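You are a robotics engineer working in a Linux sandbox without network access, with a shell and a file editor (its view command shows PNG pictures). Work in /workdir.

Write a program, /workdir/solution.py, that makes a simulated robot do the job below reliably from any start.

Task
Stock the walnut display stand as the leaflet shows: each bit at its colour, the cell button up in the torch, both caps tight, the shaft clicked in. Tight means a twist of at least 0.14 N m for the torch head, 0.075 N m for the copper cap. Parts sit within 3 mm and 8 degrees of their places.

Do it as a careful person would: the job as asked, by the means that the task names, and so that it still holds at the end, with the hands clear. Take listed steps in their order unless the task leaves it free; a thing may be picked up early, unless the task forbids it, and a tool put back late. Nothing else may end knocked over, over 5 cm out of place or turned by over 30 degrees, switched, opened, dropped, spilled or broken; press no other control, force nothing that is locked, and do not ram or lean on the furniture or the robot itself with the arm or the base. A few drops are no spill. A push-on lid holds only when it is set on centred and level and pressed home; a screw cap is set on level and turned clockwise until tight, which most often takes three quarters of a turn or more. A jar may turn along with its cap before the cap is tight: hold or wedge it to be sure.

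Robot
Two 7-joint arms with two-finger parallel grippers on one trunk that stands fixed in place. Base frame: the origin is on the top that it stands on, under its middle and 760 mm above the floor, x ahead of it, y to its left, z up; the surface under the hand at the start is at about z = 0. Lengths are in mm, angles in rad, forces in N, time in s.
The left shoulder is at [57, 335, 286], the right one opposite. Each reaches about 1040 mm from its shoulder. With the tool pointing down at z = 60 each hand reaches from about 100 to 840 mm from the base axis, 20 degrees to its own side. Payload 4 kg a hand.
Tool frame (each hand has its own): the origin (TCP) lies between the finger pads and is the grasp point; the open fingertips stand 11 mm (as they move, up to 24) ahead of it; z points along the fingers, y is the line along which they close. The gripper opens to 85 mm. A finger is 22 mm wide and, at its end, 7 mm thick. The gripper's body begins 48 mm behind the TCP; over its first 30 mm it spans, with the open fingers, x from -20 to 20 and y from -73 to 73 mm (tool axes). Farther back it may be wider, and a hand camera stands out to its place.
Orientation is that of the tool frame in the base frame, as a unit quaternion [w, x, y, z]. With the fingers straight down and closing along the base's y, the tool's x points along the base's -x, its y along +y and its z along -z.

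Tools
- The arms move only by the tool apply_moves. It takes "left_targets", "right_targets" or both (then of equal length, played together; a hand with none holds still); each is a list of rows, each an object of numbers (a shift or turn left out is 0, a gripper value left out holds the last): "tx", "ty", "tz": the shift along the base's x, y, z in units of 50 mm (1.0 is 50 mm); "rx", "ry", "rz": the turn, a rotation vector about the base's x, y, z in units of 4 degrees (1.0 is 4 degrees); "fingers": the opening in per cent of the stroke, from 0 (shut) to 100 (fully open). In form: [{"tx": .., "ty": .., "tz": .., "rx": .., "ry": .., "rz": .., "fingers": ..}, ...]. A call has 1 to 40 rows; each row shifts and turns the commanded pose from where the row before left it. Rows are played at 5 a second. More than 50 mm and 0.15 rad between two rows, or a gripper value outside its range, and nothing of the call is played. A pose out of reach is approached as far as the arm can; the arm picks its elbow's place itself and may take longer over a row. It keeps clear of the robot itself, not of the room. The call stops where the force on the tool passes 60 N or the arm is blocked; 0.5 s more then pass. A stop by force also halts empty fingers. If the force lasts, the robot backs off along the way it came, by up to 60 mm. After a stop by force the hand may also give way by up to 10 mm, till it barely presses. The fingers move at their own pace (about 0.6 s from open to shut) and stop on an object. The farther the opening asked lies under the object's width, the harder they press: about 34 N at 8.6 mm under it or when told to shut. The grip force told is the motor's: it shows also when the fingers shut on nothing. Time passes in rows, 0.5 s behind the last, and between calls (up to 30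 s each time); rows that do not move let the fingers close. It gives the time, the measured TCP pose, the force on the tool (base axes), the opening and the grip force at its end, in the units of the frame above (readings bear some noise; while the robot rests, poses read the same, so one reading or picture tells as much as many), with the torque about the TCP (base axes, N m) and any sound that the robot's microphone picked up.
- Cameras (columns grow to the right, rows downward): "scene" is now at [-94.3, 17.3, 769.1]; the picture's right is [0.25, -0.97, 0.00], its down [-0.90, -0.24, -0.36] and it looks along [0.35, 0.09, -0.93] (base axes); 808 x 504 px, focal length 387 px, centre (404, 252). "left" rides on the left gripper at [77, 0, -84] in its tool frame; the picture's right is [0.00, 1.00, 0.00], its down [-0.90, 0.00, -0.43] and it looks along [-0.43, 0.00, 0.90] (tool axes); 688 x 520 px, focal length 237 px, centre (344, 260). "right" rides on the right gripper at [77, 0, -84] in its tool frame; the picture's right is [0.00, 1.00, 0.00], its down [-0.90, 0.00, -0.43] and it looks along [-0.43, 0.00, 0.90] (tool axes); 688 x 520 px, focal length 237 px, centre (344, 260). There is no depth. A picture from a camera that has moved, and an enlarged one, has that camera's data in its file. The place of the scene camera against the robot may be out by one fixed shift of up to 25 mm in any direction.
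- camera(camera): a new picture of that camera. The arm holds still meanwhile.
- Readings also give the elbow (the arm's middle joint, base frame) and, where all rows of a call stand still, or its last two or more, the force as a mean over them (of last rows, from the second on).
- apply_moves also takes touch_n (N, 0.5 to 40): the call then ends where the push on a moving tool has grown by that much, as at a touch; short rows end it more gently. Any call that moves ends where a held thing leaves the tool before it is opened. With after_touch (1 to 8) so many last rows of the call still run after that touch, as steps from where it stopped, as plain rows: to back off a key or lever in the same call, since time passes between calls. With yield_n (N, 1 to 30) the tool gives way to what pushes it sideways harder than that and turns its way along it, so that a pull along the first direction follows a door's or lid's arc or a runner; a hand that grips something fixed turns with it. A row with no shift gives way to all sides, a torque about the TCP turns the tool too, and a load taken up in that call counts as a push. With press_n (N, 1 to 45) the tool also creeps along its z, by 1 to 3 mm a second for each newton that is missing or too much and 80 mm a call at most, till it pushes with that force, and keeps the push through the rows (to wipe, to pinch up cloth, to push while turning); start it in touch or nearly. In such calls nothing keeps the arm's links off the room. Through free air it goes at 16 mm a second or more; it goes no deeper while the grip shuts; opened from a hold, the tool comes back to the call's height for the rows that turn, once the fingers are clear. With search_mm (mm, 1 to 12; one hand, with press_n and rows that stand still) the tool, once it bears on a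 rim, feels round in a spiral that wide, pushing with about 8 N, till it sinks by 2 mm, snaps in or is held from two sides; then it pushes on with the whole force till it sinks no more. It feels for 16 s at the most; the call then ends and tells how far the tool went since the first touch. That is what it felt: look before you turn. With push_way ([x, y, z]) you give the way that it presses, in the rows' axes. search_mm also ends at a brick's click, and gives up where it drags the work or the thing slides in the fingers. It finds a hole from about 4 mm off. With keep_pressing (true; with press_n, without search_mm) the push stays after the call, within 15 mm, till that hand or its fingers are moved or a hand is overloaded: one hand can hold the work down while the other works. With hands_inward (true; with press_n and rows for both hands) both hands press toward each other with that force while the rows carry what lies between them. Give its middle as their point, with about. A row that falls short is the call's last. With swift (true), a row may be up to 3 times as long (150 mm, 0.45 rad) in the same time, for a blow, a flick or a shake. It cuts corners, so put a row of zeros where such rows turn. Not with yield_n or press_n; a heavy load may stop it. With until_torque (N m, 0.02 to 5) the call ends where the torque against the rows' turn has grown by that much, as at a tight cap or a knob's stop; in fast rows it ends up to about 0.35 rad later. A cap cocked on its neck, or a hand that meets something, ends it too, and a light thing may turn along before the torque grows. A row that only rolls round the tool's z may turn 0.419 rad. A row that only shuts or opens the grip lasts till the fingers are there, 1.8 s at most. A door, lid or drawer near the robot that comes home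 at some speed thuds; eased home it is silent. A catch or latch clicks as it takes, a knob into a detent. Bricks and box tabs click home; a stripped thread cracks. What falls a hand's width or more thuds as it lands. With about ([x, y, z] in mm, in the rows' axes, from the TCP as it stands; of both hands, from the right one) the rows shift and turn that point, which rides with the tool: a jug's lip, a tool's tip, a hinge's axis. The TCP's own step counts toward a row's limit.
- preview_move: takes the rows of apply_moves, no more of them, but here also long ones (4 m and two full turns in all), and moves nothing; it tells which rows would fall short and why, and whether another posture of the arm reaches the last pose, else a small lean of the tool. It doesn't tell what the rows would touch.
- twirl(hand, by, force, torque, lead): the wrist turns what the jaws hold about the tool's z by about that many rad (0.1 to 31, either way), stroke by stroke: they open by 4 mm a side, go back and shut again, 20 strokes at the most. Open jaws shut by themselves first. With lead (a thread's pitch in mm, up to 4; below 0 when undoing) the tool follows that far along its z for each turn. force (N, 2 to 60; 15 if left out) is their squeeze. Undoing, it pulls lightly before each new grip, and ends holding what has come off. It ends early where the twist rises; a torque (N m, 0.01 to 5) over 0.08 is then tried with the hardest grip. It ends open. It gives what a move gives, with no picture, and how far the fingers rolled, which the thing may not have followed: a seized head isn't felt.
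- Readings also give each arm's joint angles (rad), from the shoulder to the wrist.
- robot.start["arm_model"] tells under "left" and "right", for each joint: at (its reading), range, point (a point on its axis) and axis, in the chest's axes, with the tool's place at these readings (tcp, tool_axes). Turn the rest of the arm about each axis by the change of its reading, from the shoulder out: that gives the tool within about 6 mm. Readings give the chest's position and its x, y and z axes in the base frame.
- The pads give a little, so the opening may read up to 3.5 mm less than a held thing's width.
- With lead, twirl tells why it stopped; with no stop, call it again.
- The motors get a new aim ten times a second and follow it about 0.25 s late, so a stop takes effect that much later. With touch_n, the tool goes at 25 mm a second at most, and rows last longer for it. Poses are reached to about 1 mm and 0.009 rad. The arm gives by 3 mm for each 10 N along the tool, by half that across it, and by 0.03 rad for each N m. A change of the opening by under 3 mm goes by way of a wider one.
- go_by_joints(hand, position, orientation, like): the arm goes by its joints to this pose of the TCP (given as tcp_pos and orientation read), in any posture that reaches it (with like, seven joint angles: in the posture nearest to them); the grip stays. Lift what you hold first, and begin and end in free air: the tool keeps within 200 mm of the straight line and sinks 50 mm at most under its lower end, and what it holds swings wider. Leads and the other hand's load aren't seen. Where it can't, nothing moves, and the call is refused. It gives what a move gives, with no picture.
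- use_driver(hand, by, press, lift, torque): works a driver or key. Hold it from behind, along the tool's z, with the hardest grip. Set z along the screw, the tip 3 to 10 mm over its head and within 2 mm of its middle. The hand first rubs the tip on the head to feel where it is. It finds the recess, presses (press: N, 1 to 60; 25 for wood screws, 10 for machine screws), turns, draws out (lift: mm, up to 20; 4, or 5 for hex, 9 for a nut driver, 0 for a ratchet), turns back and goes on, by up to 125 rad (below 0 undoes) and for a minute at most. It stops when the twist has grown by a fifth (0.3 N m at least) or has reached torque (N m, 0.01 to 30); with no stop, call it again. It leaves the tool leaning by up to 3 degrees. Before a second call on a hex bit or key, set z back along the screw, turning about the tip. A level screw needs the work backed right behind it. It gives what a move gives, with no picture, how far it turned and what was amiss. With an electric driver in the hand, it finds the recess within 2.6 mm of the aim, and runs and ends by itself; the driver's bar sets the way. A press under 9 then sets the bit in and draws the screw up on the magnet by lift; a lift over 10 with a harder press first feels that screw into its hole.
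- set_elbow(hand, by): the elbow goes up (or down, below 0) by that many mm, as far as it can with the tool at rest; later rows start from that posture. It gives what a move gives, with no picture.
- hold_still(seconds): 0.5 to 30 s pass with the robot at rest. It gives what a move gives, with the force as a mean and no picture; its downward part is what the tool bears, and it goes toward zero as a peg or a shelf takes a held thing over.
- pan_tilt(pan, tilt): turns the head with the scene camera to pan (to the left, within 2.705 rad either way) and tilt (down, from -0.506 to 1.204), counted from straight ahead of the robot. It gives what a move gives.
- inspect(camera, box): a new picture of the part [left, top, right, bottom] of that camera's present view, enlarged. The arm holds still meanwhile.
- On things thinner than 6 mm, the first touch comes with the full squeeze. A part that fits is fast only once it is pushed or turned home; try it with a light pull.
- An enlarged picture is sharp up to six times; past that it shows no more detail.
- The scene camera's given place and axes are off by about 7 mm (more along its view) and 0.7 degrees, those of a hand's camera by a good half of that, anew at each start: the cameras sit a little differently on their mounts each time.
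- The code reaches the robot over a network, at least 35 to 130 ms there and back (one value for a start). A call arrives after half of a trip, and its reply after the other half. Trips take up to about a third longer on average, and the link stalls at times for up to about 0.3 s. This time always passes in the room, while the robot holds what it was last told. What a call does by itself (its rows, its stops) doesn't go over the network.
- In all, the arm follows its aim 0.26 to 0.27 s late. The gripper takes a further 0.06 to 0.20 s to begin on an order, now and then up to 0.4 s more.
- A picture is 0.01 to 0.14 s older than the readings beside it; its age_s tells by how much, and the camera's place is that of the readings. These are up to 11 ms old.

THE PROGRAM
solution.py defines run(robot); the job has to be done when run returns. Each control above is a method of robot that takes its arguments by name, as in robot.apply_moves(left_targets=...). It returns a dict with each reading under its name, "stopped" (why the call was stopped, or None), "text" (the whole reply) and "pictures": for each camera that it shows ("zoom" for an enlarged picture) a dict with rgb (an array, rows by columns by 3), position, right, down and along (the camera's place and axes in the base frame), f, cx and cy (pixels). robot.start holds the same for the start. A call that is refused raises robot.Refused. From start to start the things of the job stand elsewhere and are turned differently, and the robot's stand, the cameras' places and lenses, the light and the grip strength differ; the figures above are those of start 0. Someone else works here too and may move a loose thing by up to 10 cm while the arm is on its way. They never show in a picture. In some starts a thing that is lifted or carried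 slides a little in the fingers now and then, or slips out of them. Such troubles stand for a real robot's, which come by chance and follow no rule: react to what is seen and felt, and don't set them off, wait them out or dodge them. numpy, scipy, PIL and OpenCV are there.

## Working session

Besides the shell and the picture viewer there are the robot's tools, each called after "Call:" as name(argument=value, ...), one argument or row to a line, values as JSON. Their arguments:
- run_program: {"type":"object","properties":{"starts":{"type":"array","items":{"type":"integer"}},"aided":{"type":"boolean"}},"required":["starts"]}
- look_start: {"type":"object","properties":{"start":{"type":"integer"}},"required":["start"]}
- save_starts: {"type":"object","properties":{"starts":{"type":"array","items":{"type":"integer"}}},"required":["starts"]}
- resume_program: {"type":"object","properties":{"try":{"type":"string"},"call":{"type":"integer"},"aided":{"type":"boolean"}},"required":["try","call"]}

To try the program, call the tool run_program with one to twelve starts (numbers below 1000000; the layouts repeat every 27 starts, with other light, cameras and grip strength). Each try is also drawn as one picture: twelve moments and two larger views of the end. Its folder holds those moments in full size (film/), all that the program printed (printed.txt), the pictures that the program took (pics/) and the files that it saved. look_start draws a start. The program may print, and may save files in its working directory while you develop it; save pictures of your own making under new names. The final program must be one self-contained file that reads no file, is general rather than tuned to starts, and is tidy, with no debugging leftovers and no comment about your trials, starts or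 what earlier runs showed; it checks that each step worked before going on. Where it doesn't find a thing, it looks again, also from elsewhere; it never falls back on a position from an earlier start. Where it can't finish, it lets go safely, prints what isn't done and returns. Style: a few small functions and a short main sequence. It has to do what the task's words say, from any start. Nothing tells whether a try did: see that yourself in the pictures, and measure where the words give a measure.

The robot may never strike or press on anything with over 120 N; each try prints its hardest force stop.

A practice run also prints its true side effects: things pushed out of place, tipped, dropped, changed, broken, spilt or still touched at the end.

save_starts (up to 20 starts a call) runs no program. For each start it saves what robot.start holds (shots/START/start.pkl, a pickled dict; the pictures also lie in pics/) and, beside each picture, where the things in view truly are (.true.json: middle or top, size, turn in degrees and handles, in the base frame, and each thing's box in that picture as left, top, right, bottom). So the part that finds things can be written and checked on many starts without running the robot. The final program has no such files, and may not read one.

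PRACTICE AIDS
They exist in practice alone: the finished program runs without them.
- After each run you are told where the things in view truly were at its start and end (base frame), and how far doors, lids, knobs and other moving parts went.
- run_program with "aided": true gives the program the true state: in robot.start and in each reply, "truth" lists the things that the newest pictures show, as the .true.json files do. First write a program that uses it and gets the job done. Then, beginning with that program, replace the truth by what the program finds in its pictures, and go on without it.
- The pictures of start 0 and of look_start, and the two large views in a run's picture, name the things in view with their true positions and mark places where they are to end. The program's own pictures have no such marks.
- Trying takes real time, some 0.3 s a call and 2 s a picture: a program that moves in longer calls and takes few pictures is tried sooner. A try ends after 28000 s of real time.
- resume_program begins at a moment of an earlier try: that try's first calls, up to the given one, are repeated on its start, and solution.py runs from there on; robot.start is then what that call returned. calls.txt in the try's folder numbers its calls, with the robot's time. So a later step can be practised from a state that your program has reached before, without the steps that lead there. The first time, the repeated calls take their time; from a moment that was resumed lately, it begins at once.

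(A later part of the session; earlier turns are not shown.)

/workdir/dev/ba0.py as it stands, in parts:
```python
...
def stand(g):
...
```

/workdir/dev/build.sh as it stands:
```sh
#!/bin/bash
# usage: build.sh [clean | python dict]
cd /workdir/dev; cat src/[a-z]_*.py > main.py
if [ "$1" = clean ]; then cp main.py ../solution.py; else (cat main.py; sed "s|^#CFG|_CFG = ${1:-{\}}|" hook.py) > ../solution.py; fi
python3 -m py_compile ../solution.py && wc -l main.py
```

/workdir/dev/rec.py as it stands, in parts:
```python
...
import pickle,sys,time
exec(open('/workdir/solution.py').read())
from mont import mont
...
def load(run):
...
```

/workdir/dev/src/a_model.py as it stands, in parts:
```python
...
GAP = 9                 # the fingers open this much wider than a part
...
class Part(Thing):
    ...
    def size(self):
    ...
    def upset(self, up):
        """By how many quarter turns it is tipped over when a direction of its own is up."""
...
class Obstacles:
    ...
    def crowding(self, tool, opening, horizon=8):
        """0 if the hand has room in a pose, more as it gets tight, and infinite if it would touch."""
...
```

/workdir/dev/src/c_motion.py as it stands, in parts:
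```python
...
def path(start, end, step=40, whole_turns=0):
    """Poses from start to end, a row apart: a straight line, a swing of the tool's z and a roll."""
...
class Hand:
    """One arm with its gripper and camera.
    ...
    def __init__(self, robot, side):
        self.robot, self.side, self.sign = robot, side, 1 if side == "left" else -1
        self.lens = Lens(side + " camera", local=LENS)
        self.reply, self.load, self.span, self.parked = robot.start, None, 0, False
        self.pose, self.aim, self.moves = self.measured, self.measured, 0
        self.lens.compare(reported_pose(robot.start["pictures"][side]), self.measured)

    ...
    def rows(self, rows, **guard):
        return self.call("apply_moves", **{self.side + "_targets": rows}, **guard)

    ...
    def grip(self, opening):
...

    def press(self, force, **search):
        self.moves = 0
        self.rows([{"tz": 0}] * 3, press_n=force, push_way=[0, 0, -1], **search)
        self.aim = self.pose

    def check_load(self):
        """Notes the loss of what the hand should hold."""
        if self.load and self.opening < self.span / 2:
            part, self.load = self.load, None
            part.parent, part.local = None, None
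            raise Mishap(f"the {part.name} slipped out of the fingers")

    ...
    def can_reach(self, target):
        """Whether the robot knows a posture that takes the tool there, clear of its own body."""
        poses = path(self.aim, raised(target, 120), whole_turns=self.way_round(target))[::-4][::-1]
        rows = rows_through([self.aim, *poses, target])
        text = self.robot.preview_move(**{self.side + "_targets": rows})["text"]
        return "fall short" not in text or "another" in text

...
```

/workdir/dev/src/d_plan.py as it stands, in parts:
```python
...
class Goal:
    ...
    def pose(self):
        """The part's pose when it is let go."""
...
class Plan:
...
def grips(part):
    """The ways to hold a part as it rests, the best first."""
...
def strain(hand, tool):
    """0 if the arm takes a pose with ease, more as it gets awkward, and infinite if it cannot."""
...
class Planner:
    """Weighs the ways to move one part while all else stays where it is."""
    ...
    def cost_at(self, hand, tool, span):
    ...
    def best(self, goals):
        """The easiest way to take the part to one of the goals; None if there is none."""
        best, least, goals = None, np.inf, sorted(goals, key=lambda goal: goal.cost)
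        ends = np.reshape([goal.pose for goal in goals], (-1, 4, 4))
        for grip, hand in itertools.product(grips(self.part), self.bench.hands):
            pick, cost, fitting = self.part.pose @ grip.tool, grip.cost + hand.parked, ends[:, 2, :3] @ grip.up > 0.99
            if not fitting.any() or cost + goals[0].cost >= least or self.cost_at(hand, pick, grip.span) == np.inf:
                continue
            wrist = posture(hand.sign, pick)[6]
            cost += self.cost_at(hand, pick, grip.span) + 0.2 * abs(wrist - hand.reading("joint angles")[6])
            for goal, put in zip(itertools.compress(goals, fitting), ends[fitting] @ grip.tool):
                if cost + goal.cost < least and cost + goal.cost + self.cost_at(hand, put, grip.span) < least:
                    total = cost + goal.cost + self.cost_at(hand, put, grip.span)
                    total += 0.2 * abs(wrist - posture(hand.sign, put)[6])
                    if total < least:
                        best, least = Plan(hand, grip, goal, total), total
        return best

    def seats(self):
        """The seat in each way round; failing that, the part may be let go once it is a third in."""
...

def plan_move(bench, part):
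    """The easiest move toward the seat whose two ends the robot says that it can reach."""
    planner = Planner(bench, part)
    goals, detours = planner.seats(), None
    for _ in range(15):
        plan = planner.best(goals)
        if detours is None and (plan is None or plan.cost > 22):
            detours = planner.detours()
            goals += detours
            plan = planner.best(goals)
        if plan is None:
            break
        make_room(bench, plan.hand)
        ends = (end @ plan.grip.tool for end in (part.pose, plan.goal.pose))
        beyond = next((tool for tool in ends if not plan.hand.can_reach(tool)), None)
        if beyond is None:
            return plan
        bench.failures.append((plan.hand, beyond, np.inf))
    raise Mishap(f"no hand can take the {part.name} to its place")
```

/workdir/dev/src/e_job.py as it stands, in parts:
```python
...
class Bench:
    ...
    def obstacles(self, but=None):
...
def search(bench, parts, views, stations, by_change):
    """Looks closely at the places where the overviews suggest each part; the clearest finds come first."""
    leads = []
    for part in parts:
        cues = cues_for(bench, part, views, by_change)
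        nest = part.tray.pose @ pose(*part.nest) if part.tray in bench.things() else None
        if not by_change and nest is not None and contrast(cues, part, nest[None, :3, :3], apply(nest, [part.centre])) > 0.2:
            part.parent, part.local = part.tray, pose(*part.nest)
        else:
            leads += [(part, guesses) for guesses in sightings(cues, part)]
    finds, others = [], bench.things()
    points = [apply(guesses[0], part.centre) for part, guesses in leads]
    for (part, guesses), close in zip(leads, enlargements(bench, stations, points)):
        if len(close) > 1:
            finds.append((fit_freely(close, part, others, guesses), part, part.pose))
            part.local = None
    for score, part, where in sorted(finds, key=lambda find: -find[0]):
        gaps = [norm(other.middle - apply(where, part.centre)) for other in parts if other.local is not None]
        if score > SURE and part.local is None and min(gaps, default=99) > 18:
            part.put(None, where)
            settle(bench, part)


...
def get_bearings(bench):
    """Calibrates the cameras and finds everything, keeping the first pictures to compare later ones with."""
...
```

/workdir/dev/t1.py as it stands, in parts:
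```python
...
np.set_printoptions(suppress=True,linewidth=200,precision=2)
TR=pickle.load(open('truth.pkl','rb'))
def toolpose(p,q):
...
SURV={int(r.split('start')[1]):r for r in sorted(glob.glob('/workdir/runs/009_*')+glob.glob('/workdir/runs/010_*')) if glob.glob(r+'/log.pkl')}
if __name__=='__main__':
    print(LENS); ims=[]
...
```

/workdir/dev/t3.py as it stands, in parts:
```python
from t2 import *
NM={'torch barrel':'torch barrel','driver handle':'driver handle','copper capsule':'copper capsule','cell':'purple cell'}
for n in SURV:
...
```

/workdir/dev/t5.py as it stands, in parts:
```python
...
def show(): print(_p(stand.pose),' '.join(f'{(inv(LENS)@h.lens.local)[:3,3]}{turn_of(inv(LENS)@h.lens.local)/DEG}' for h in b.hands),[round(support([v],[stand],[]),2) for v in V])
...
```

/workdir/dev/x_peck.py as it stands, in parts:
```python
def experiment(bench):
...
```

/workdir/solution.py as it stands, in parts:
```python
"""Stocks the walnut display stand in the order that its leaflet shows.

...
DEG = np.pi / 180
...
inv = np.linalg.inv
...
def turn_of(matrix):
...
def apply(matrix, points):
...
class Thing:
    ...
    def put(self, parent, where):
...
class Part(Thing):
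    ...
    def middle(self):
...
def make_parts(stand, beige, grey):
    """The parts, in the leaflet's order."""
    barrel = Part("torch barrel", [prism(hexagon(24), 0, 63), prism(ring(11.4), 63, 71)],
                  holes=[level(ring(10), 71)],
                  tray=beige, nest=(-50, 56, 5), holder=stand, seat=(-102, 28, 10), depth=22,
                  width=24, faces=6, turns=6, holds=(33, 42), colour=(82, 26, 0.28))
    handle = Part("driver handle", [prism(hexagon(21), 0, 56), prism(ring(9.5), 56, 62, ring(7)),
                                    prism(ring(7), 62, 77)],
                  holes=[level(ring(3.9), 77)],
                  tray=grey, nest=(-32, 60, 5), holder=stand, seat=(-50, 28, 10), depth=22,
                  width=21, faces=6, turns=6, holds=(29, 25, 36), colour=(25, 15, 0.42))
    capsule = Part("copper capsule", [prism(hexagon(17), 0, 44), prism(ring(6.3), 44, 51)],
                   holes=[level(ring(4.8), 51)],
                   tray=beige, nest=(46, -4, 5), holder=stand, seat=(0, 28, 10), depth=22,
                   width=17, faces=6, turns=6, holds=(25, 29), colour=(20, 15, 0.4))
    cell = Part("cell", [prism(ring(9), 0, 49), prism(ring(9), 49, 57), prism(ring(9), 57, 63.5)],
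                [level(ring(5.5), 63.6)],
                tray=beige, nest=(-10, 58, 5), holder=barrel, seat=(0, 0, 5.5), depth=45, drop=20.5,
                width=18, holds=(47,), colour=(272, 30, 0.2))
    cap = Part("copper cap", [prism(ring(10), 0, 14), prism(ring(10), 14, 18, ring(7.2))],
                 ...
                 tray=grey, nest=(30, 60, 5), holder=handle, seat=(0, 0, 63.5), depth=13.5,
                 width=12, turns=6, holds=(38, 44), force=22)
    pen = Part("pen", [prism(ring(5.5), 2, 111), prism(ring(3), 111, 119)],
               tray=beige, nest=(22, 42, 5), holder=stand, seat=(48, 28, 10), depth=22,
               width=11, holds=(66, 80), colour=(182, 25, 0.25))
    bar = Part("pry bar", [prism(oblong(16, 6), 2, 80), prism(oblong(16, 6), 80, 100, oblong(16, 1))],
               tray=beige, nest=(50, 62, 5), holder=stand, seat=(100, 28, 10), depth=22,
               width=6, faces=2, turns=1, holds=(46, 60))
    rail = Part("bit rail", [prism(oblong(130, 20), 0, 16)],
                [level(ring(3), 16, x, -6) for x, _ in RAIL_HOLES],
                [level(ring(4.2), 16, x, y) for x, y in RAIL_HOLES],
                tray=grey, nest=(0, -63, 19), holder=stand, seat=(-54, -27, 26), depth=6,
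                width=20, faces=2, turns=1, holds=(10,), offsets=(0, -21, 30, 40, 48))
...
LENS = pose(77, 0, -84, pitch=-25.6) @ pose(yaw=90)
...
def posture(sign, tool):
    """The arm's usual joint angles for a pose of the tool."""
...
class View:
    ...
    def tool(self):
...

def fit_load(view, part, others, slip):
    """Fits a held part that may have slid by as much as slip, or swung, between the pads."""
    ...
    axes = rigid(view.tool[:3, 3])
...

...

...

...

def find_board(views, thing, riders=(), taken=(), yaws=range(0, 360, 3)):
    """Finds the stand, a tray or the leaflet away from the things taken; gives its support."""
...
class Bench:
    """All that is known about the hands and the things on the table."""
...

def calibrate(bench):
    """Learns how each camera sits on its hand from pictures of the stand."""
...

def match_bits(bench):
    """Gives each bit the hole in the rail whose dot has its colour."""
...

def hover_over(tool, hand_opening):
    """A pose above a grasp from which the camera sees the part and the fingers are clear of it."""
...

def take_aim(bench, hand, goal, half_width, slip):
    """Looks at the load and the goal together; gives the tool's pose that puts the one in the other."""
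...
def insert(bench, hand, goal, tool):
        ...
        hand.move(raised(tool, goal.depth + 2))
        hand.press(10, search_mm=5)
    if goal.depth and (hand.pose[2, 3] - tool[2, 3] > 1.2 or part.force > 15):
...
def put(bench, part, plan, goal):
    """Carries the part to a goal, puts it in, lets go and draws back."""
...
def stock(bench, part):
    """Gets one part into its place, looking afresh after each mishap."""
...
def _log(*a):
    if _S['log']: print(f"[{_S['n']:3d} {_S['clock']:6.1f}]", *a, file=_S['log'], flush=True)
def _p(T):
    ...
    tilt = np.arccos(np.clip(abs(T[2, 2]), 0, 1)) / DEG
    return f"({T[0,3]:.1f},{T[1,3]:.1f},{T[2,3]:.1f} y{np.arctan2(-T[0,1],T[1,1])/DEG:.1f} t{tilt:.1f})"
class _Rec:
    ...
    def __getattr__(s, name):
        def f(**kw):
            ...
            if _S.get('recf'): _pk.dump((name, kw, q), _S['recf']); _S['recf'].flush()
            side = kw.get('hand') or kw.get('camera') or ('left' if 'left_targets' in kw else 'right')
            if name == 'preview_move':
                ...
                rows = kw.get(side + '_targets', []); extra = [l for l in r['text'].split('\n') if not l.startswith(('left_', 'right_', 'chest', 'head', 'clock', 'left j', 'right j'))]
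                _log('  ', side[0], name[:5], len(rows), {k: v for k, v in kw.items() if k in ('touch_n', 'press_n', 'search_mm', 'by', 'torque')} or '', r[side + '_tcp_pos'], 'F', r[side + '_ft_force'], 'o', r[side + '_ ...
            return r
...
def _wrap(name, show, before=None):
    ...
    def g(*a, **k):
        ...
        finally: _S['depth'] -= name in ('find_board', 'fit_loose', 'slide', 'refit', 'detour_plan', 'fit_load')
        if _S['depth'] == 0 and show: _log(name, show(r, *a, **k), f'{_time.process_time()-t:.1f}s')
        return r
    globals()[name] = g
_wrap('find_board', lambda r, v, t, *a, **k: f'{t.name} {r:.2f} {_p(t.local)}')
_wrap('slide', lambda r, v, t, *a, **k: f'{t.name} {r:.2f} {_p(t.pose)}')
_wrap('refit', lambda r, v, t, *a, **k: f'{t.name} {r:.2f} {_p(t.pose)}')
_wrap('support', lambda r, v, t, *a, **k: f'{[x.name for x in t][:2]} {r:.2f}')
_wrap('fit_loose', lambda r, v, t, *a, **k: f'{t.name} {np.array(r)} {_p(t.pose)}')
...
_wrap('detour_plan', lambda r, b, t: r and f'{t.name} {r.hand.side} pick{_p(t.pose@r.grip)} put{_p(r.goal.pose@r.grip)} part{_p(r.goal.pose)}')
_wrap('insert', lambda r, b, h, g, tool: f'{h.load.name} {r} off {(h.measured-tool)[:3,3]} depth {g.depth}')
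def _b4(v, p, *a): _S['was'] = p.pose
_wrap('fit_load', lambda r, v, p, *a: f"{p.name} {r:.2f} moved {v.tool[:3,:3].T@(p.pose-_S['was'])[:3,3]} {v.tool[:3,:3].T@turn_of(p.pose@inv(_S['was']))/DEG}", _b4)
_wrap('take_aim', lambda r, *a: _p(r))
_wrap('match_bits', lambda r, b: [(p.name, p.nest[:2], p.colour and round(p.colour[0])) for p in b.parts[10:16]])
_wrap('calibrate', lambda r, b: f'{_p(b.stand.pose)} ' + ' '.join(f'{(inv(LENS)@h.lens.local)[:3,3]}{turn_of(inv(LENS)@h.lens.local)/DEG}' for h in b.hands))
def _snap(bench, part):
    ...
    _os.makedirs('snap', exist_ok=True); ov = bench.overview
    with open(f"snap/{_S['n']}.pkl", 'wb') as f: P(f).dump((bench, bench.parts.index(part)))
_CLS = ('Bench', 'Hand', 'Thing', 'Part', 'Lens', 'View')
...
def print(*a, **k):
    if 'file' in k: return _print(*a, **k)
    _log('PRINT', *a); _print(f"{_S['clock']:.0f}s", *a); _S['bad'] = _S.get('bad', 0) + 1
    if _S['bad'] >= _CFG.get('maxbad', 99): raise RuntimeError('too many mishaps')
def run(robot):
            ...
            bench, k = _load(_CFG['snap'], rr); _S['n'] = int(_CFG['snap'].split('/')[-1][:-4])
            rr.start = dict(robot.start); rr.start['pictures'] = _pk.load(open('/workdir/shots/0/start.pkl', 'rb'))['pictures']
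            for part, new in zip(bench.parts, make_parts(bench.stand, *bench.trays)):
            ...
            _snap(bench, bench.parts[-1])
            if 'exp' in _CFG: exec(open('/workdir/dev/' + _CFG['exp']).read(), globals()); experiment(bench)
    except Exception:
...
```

```bash
cd /workdir/dev; python3 - <<'E'
def edit(p,pairs):
    s=open(p).read()
    for a,b in pairs:
        assert s.count(a)==1,(p,a,s.count(a))
        s=s.replace(a,b)
    open(p,'w').write(s)
s=open('src/c_motion.py').read(); i=s.index('    def press('); j=s.index('    def check_load'); open('src/c_motion.py','w').write(s[:i]+s[j:])
edit('src/d_plan.py',[('''            for goal, put in zip(itertools.compress(goals, fitting), ends[fitting] @ grip.tool):
                if cost + goal.cost < least and cost + goal.cost + self.cost_at(hand, put, grip.span) < least:
                    total = cost + goal.cost + self.cost_at(hand, put, grip.span)
                    total += 0.2 * abs(wrist - posture(hand.sign, put)[6])
                    if total < least:
                        best, least = Plan(hand, grip, goal, total), total
''','''            for goal, end in zip(itertools.compress(goals, fitting), ends[fitting] @ grip.tool):
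                total = cost + goal.cost
                total += self.cost_at(hand, end, grip.span) if total < least else 0
                total += 0.2 * abs(wrist - posture(hand.sign, end)[6]) if total < least else 0
                if total < least:
                    best, least = Plan(hand, grip, goal, total), total
''')])
E
cat > hook.py <<'E'


# ================================================================ development hook
import pickle as _pk, json as _json, os as _os, time as _time, traceback as _tb, io as _io
np.set_printoptions(suppress=True, linewidth=250, precision=2)
_CFG = {}
#CFG
_S = dict(n=0, clock=0, log=None, rec=[], bench=None, depth=0, truth={}, armed=None, dropped=set(), imgs={})
def _log(*a):
    if _S['log']: _print(f"[{_S['n']:3d} {_S['clock']:6.1f}]", *a, file=_S['log'], flush=True)
def _p(T):
    if T is None: return 'None'
    tilt = np.arccos(np.clip(T[2, 2], -1, 1)) / DEG
    if 10 < tilt < 170: return f"({T[0,3]:.1f},{T[1,3]:.1f},{T[2,3]:.1f} z>{np.arctan2(T[1,2],T[0,2])/DEG:.0f} t{tilt:.1f} r{np.arctan2(T[2,1],-T[2,0])/DEG:.0f})"
    return f"({T[0,3]:.1f},{T[1,3]:.1f},{T[2,3]:.1f} y{np.arctan2(-T[0,1],T[1,1])/DEG:.1f} t{tilt:.1f})"
def _tr(part):
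    key = {'cell': 'purple cell', 'pen': 'pocket pen', 'pry bar': 'mini pry bar'}.get(part.name, part.name)
    t = next((v for k, v in _S['truth'].items() if k.endswith(key)), None)
    if not t or part.local is None: return ''
    return f" TRUE off {part.middle - t['centre']} tilt {t['tilt']} yaw {t['yaw']}"
class _Rec:
    def __init__(s, robot): s._r = robot; s.start = robot.start; s.Refused = robot.Refused
    def __getattr__(s, name):
        def f(**kw):
            side = kw.get('hand') or kw.get('camera') or ('left' if 'left_targets' in kw else 'right')
            rows = kw.get(side + '_targets', [])
            if name == 'apply_moves' and _S['armed'] and len(rows) >= 4 and 'touch_n' not in kw:
                span, _S['armed'] = _S['armed'], None; k = int(_S['rng'].integers(1, len(rows) - 1))
                rows = [dict(r) for r in rows[:k + 2]]; rows[k]['fingers'] = min((span + 12) / .85, 100)
                _log('FORCED DROP'); f(**{side + '_targets': rows}); r = f(**{side + '_targets': [{'fingers': 0}]}); r['stopped'] = 'drop'; return r
            try: r = getattr(s._r, name)(**kw)
            except s.Refused as e:
                _log('REFUSED', name, str(e)[:300]); raise
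            _S['n'] += 1; _S['clock'] = r.get('clock', _S['clock'])
            tr = r.get('truth')
            for t in (tr.get('things', []) if isinstance(tr, dict) else tr or []): _S['truth'][t['name']] = t
            q = dict(r); q['pictures'] = {k: {**v, 'rgb': cv2.imencode('.png', np.asarray(v['rgb']))[1]} for k, v in r.get('pictures', {}).items()}
            if _S.get('recf'): _pk.dump((name, kw, q), _S['recf']); _S['recf'].flush()
            if name == 'preview_move':
                if 'short' in r['text']: _log('preview', r['text'][:420])
            elif name != 'inspect':
                extra = [l for l in r['text'].split('\n') if not l.startswith(('left_', 'right_', 'chest', 'head', 'clock', 'left j', 'right j', 'truth'))]
                _log('  ', side[0], name[:5], len(rows), {k: v for k, v in kw.items() if k in ('touch_n', 'press_n', 'search_mm', 'by', 'torque')} or '', r[side + '_tcp_pos'], 'F', r[side + '_ft_force'], 'o', r[side + '_opening'], 'j7', round(r[side + '_joint angles'][6], 1), ' | '.join(extra).split('; the commanded pose')[0].replace('the force on the tool changed by as much as was asked', 'TOUCH')[:330])
            return r
        return f
_QUIET = ('find_board', 'fit_freely', 'slide', 'refit', 'fit_load')
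def _wrap(name, show, before=None):
    f = globals()[name]
    def g(*a, **k):
        if before: before(*a, **k)
        t = _time.process_time(); _S['depth'] += name in _QUIET
        try: r = f(*a, **k)
        finally: _S['depth'] -= name in _QUIET
        if _S['depth'] == 0 and show: _log(name, show(r, *a, **k), f'{_time.process_time()-t:.1f}s')
        return r
    globals()[name] = g
_wrap('find_board', lambda r, v, t, *a, **k: f'{t.name} {r:.2f} {_p(t.local)}')
_wrap('slide', lambda r, v, t, *a, **k: f'{t.name} {r:.2f} {_p(t.pose)}')
_wrap('refit', lambda r, v, t, *a, **k: f'{t.name} {r:.2f} {_p(t.pose)}{_tr(t)}')
_wrap('support', lambda r, v, t, *a, **k: f'{[x.name for x in t][:2]} {r:.2f}')
_wrap('fit_freely', lambda r, v, t, *a, **k: f'{t.name} {r:.2f} views {len(v)} guesses {len(a[1])} {_p(t.pose)}{_tr(t)}')
_wrap('settle', lambda r, b, t: f'{t.name} {t.parent and t.parent.name} {_p(t.pose)}{_tr(t)}')
_wrap('sightings', lambda r, c, t: f'{t.name} {[apply(g[0],t.centre).round().tolist() for g in r]}')
_wrap('plan_move', lambda r, b, t: f'{t.name} {r.hand.side} cost {r.cost:.1f} pick{_p(t.pose@r.grip.tool)} put{_p(r.goal.pose@r.grip.tool)} span {r.grip.span:.1f} to {r.goal.parent and r.goal.parent.name} drop {r.goal.drop:.0f}')
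_wrap('insert', lambda r, b, h, g, tool: f'{h.load.name} {r} off {(h.measured-tool)[:3,3]} depth {g.depth}')
def _b4(v, p, *a): _S['was'] = p.pose
_wrap('fit_load', lambda r, v, p, *a: f"{p.name} {r:.2f} moved {v.tool[:3,:3].T@(p.pose-_S['was'])[:3,3]} {v.tool[:3,:3].T@turn_of(p.pose@inv(_S['was']))/DEG}", _b4)
_wrap('take_aim', lambda r, *a: _p(r))
_wrap('match_bits', lambda r, b, _: [(p.name, p.nest[:2], p.colour and round(p.colour[0])) for p in b.parts[10:16]])
_wrap('calibrate', lambda r, b, v: f'{r} {_p(b.stand.local)} ' + ' '.join(f'{(inv(LENS)@h.lens.local)[:3,3]}{turn_of(inv(LENS)@h.lens.local)/DEG}' for h in b.hands))
def _arm(bench, part, plan, goal):
    k = bench.parts.index(part)
    if k in _CFG.get('drop', ()) and k not in _S['dropped']: _S['dropped'].add(k); _S['armed'] = plan.grip.span
_wrap('put', None, _arm)
def _snap(bench, part, title='====='):
    _log(title, part.name)
    if not _S.get('recf'): return
    class P(_pk.Pickler):
        def persistent_id(s, o):
            if isinstance(o, np.ndarray) and o.shape == (520, 688, 3):
                if id(o) not in _S['imgs']:
                    _S['imgs'][id(o)] = (o, f"img{len(_S['imgs'])}.npy"); np.save('snap/' + _S['imgs'][id(o)][1], o.astype(np.float16))
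                return _S['imgs'][id(o)][1]
            return 'robot' if isinstance(o, _Rec) else o.__name__ if isinstance(o, type) and o.__name__ in _CLS else None
    _os.makedirs('snap', exist_ok=True)
    with open(f"snap/{_S['n']}.pkl", 'wb') as f: P(f).dump((bench, bench.parts.index(part)))
_CLS = ('Bench', 'Hand', 'Thing', 'Part', 'Lens', 'View')
_wrap('stock', None, _snap)
_wrap('survey', None, lambda b, w, *a: _snap(b, w[0], '--- survey'))
def _load(path, robot):
    class U(_pk.Unpickler):
        def persistent_load(s, i): return robot if i == 'robot' else np.load(_os.path.dirname(path) + '/' + i).astype(np.float32) if i.endswith('.npy') else globals()[i]
    bench, k = U(open(path, 'rb')).load()
    for part, new in zip(bench.parts, make_parts(bench.stand, *bench.trays)):
        for key, value in vars(new).items():
            if key not in ('parent', 'local', 'tray', 'holder', 'nest', 'colour'): setattr(part, key, value)
    return bench, k
_run, _print = run, print
def print(*a, **k):
    if 'file' in k: return _print(*a, **k)
    _log('PRINT', *a)
    if 'drop' in _CFG and 'slipped' in a[0]: return
    _print(f"{_S['clock']:.0f}s", *a); _S['bad'] = _S.get('bad', 0) + 1
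    if _S['bad'] >= _CFG.get('maxbad', 99): raise RuntimeError('too many mishaps')
def run(robot):
    _S['log'] = open('log.txt', 'w'); _S['recf'] = open('rec.pkl', 'wb'); rr = _Rec(robot); t0 = _time.time()
    _pk.dump(('start', {}, dict(robot.start)), _S['recf'])
    _S['rng'] = np.random.default_rng(int(np.asarray(robot.start['pictures'].get('left', {'rgb': 0})['rgb']).sum()) + _CFG.get('seed', 0))
    if isinstance(_CFG.get('drop'), int): _CFG['drop'] = list(_S['rng'].choice(18, _CFG['drop'], replace=False))
    try:
        if robot.start['clock'] > 0:
            bench, k = _load(_CFG['snap'], rr); _S['n'] = int(_CFG['snap'].split('/')[-1][:-4])
            rr.start = dict(robot.start); rr.start['pictures'] = _pk.load(open('/workdir/shots/0/start.pkl', 'rb'))['pictures']
            todo = _CFG.get('only', range(k, 18))
        elif 'only' in _CFG:
            bench = Bench(rr); get_bearings(bench); todo = _CFG['only']
        else: _run(rr); todo = None
        if todo is not None:
            if 'exp' in _CFG: exec(open('/workdir/dev/' + _CFG['exp']).read(), globals()); experiment(bench)
            for k in todo: stock(bench, bench.parts[k])
            _snap(bench, bench.parts[-1])
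    except Exception as e:
        _log(_tb.format_exc()); _print(repr(e)[:150])
    _log('real', round(_time.time() - t0), 'cpu', round(_time.process_time()))
E
./build.sh "{'maxbad':12}"; cat > t4.py <<'E'
# offline planning check on all true layouts
import sys,pickle,time
exec(open('/workdir/solution.py').read())
TR=pickle.load(open('truth.pkl','rb'))
NM={'torch barrel':'torch barrel','driver handle':'driver handle','copper capsule':'copper capsule','cell':'purple cell'}
class R: pass
def setup(n):
    r=R(); r.start=pickle.load(open(f'/workdir/shots/{n}/start.pkl','rb')); b=Bench(r); T=TR[n]; b.clutter=b.clutter*0
    f=lambda k: pose(*T[k]['centre'][:2],yaw=T[k]['yaw'])
    b.stand.local=f('walnut display stand'); b.trays[0].local=f('brass compass')@pose(34,56); b.trays[1].local=f('bit rail')@pose(0,63)
    b.leaflet.local=pose(*(np.round((b.trays[0].local[:2,3]+[107,255]-[30,0])/50)*50+[30,0]),yaw=-90)
    for p in b.parts[:4]:
        t=T[NM[p.name]]
        if t['tilt']>30: p.put(None,pose(*t['centre'][:2],p.size[1]/2,t['yaw']+90,90)@pose(yaw=90,z=-p.size[2]/2))
        elif t['foot_top_z'][0]==5: p.parent,p.local=p.tray,pose(*p.nest)
        else: p.put(None,f(NM[p.name]))
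    return b
make_room=lambda b,h: None
Hand.can_reach=lambda s,t: True
def chain(b,p):
    o=''
    for k in range(5):
        try: pl=plan_move(b,p)
        except Mishap: o+='NONE'; break
        L=[np.arccos(-(e@pl.grip.tool)[2,2])/DEG for e in (p.pose,pl.goal.pose)]
        o+=f"{pl.hand.side[0]}{L[0]:.0f}"+(f"/{L[1]:.0f}" if abs(L[0]-L[1])>1 else '')+(f'[{pl.cost:.0f}]' if pl.cost>12 else '')+('d' if pl.goal.cost==8 else '')
        for h in b.hands: h.parked=h is not pl.hand
        pl.hand.reply={**pl.hand.reply,pl.hand.side+'_joint angles':posture(pl.hand.sign,pl.goal.pose@pl.grip.tool)}
        p.parent,p.local=pl.goal.parent,pl.goal.local
        if p.parent is p.holder: return o
        o+='>'+('nest' if p.parent else f'{p.middle[:2].round().astype(int)}u{p.upset(p.pose[2])}')+'>'
    p.parent,p.local=p.holder,pose(*p.seat); return o
if __name__=='__main__':
  for n in map(int,sys.argv[1:]):
    b=setup(n); t=time.time()
    _print(n,' '.join(chain(b,p) for p in b.parts),round(time.time()-t))
E
python3 t4.py 0 3 5 6 16 20 21 22
```

```text
1695 main.py
0 r0 l15 l0 r15 r15 r15 l15 l0 l0 r0 r0 l28 l28 l15 l15 l15 l0 l0 14
3 r0 r35/55[16] r28 r15 r28 r15 r0 r15 r15 r0 r0 l28 l28 l15 l15 l0 l0 l0 14
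5 l0 l0 r15 r15 l0 l0 l0 r15 r0 r0 r0 r28 r0 r15 r0 r0 l0 l15 14
6 r0 l28[15] r45[23]>[ 405 -255]u0>r0 NONE r0 r0 l15 l0 l0 r0 r15 l28 l28 l28 l15 l15 l0 l0 75
16 r15 l28[16] r42[13] r15 l0 l15 l15 l0 l0 r0 r0 l28 l28 l28 l15 l15 l0 l0 12
20 r0 l28 l15 l15 l15 l15 l28 l15 l0 l42[18]>[355 475]u0>l15[13]>[355 475]u0>l15[13]>[355 475]u0>l15[13]>[355 475]u0>l15[13]>[355 475]u0> r15 l42 l28 l28 l28 r0 r0 r15 62
21 r15 l15 l28[29]>[ 400 -380]u1>r55/35 r28 r28 r15 r0 r15 r15 r15[19]>[320 405]u0>l28[16]d l28 l28 l28 l28 r0 r0 l0 l0 61
22 r15 r15 r15 r15 r28 r15 r15 r15 l28 l15 l15 l42 l28 l15 l0 l0 l0 l15 18
```

```bash
cd /workdir/dev; cat > t9.py <<'E'
exec(open('t4.py').read().split("if __name__")[0])
def why(n,k):
    b=setup(n); p=b.parts[k]
    for q in b.parts[:k]: q.parent,q.local=q.holder,pose(*q.seat)
    _print(n,p.name,_p(p.pose),'stand',_p(b.stand.pose),'beige',_p(b.trays[0].pose),'leaf',_p(b.leaflet.pose),'seat',_p(p.holder.pose@pose(*p.seat)))
    P=Planner(b,p); seats=P.seats()
    for h in b.hands:
        out=[]
        for g in grips(p):
            pick=p.pose@g.tool; a=strain(h,pick),P.obstacles.crowding(pick,g.span+GAP)
            e=min(((strain(h,s.pose@g.tool),P.obstacles.crowding(s.pose@g.tool,g.span+GAP)) for s in seats[:1 if k==3 else 9]),key=lambda x:min(x[0],50)+min(x[1],50))
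            out.append((*a,*e))
        out=np.isfinite(out); _print(h.side,len(out),'finite',out.sum(0),'pick ok',out[:,:2].all(1).sum(),'put ok',out[:,2:].all(1).sum())
why(6,3); why(20,9); why(21,9)
for n in range(27): b=setup(n); _print(n,_p(b.stand.pose),end='; ')
E
python3 t9.py
```

```text
6 cell (433.0,-137.0,0.0 y6.0 t0.0) stand (260.0,78.0,0.0 y-99.0 t0.0) beige (273.0,-155.0,0.0 y-90.0 t0.0) leaf (380.0,100.0,0.0 y-90.0 t0.0) seat (303.6,174.4,15.5 y-99.0 t0.0)
right 192 finite [146   0 140 163] pick ok 0 put ok 122
left 192 finite [132   0 115 163] pick ok 0 put ok 94
20 bit rail (160.0,375.0,19.0 y-90.0 t0.0) stand (194.0,151.0,0.0 y-92.0 t0.0) beige (223.0,-105.0,0.0 y-90.0 t0.0) leaf (330.0,150.0,0.0 y-90.0 t0.0) seat (168.9,205.9,26.0 y-92.0 t0.0)
right 80 finite [13 34 22 15] pick ok 0 put ok 7
left 80 finite [14 34 12 15] pick ok 10 put ok 4
21 bit rail (150.0,283.0,19.0 y-91.0 t0.0) stand (183.0,34.0,0.0 y-69.0 t0.0) beige (223.0,-205.0,0.0 y-90.0 t0.0) leaf (330.0,50.0,0.0 y-90.0 t0.0) seat (138.4,74.7,26.0 y-69.0 t0.0)
right 80 finite [17 12 21 15] pick ok 4 put ok 3
left 80 finite [13 12 41 15] pick ok 2 put ok 15
0 (248.0,17.0,0.0 y-93.0 t0.0); 1 (259.0,-15.0,0.0 y-87.0 t0.0); 2 (211.0,44.0,0.0 y-51.0 t0.0); 3 (186.0,-81.0,0.0 y-95.0 t0.0); 4 (249.0,-80.0,0.0 y-86.0 t0.0); 5 (195.0,-11.0,0.0 y118.0 t0.0); 6 (260.0,78.0,0.0 y-99.0 t0.0); 7 (258.0,1.0,0.0 y-88.0 t0.0); 8 (250.0,46.0,0.0 y-95.0 t0.0); 9 (244.0,-6.0,0.0 y-63.0 t0.0); 10 (237.0,39.0,0.0 y-82.0 t0.0); 11 (184.0,-23.0,0.0 y-101.0 t0.0); 12 (190.0,35.0,0.0 y-98.0 t0.0); 13 (269.0,-28.0,0.0 y-95.0 t0.0); 14 (254.0,-28.0,0.0 y-86.0 t0.0); 15 (270.0,-14.0,0.0 y-85.0 t0.0); 16 (231.0,23.0,0.0 y-92.0 t0.0); 17 (227.0,69.0,0.0 y-85.0 t0.0); 18 (262.0,-12.0,0.0 y-109.0 t0.0); 19 (213.0,-57.0,0.0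 y-82.0 t0.0); 20 (194.0,151.0,0.0 y-92.0 t0.0); 21 (183.0,34.0,0.0 y-69.0 t0.0); 22 (196.0,-147.0,0.0 y151.0 t0.0); 23 (190.0,-13.0,0.0 y68.0 t0.0); 24 (158.0,90.0,0.0 y73.0 t0.0); 25 (237.0,134.0,0.0 y-107.0 t0.0); 26 (202.0,36.0,0.0 y-64.0 t0.0); 
```

```bash
cd /workdir; ls; wc -l dev/src/*; cat dev/build.sh
```

```text
__pycache__
dev
pics
runs
shots
solution.py
start0
  397 dev/src/a_model.py
  471 dev/src/b_vision.py
  178 dev/src/c_motion.py
  203 dev/src/d_plan.py
  446 dev/src/e_job.py
 1695 total
#!/bin/bash
# usage: build.sh [clean | python dict]
cd /workdir/dev; cat src/[a-z]_*.py > main.py
if [ "$1" = clean ]; then cp main.py ../solution.py; else (cat main.py; sed "s|^#CFG|_CFG = ${1:-{\}}|" hook.py) > ../solution.py; fi
python3 -m py_compile ../solution.py && wc -l main.py
```

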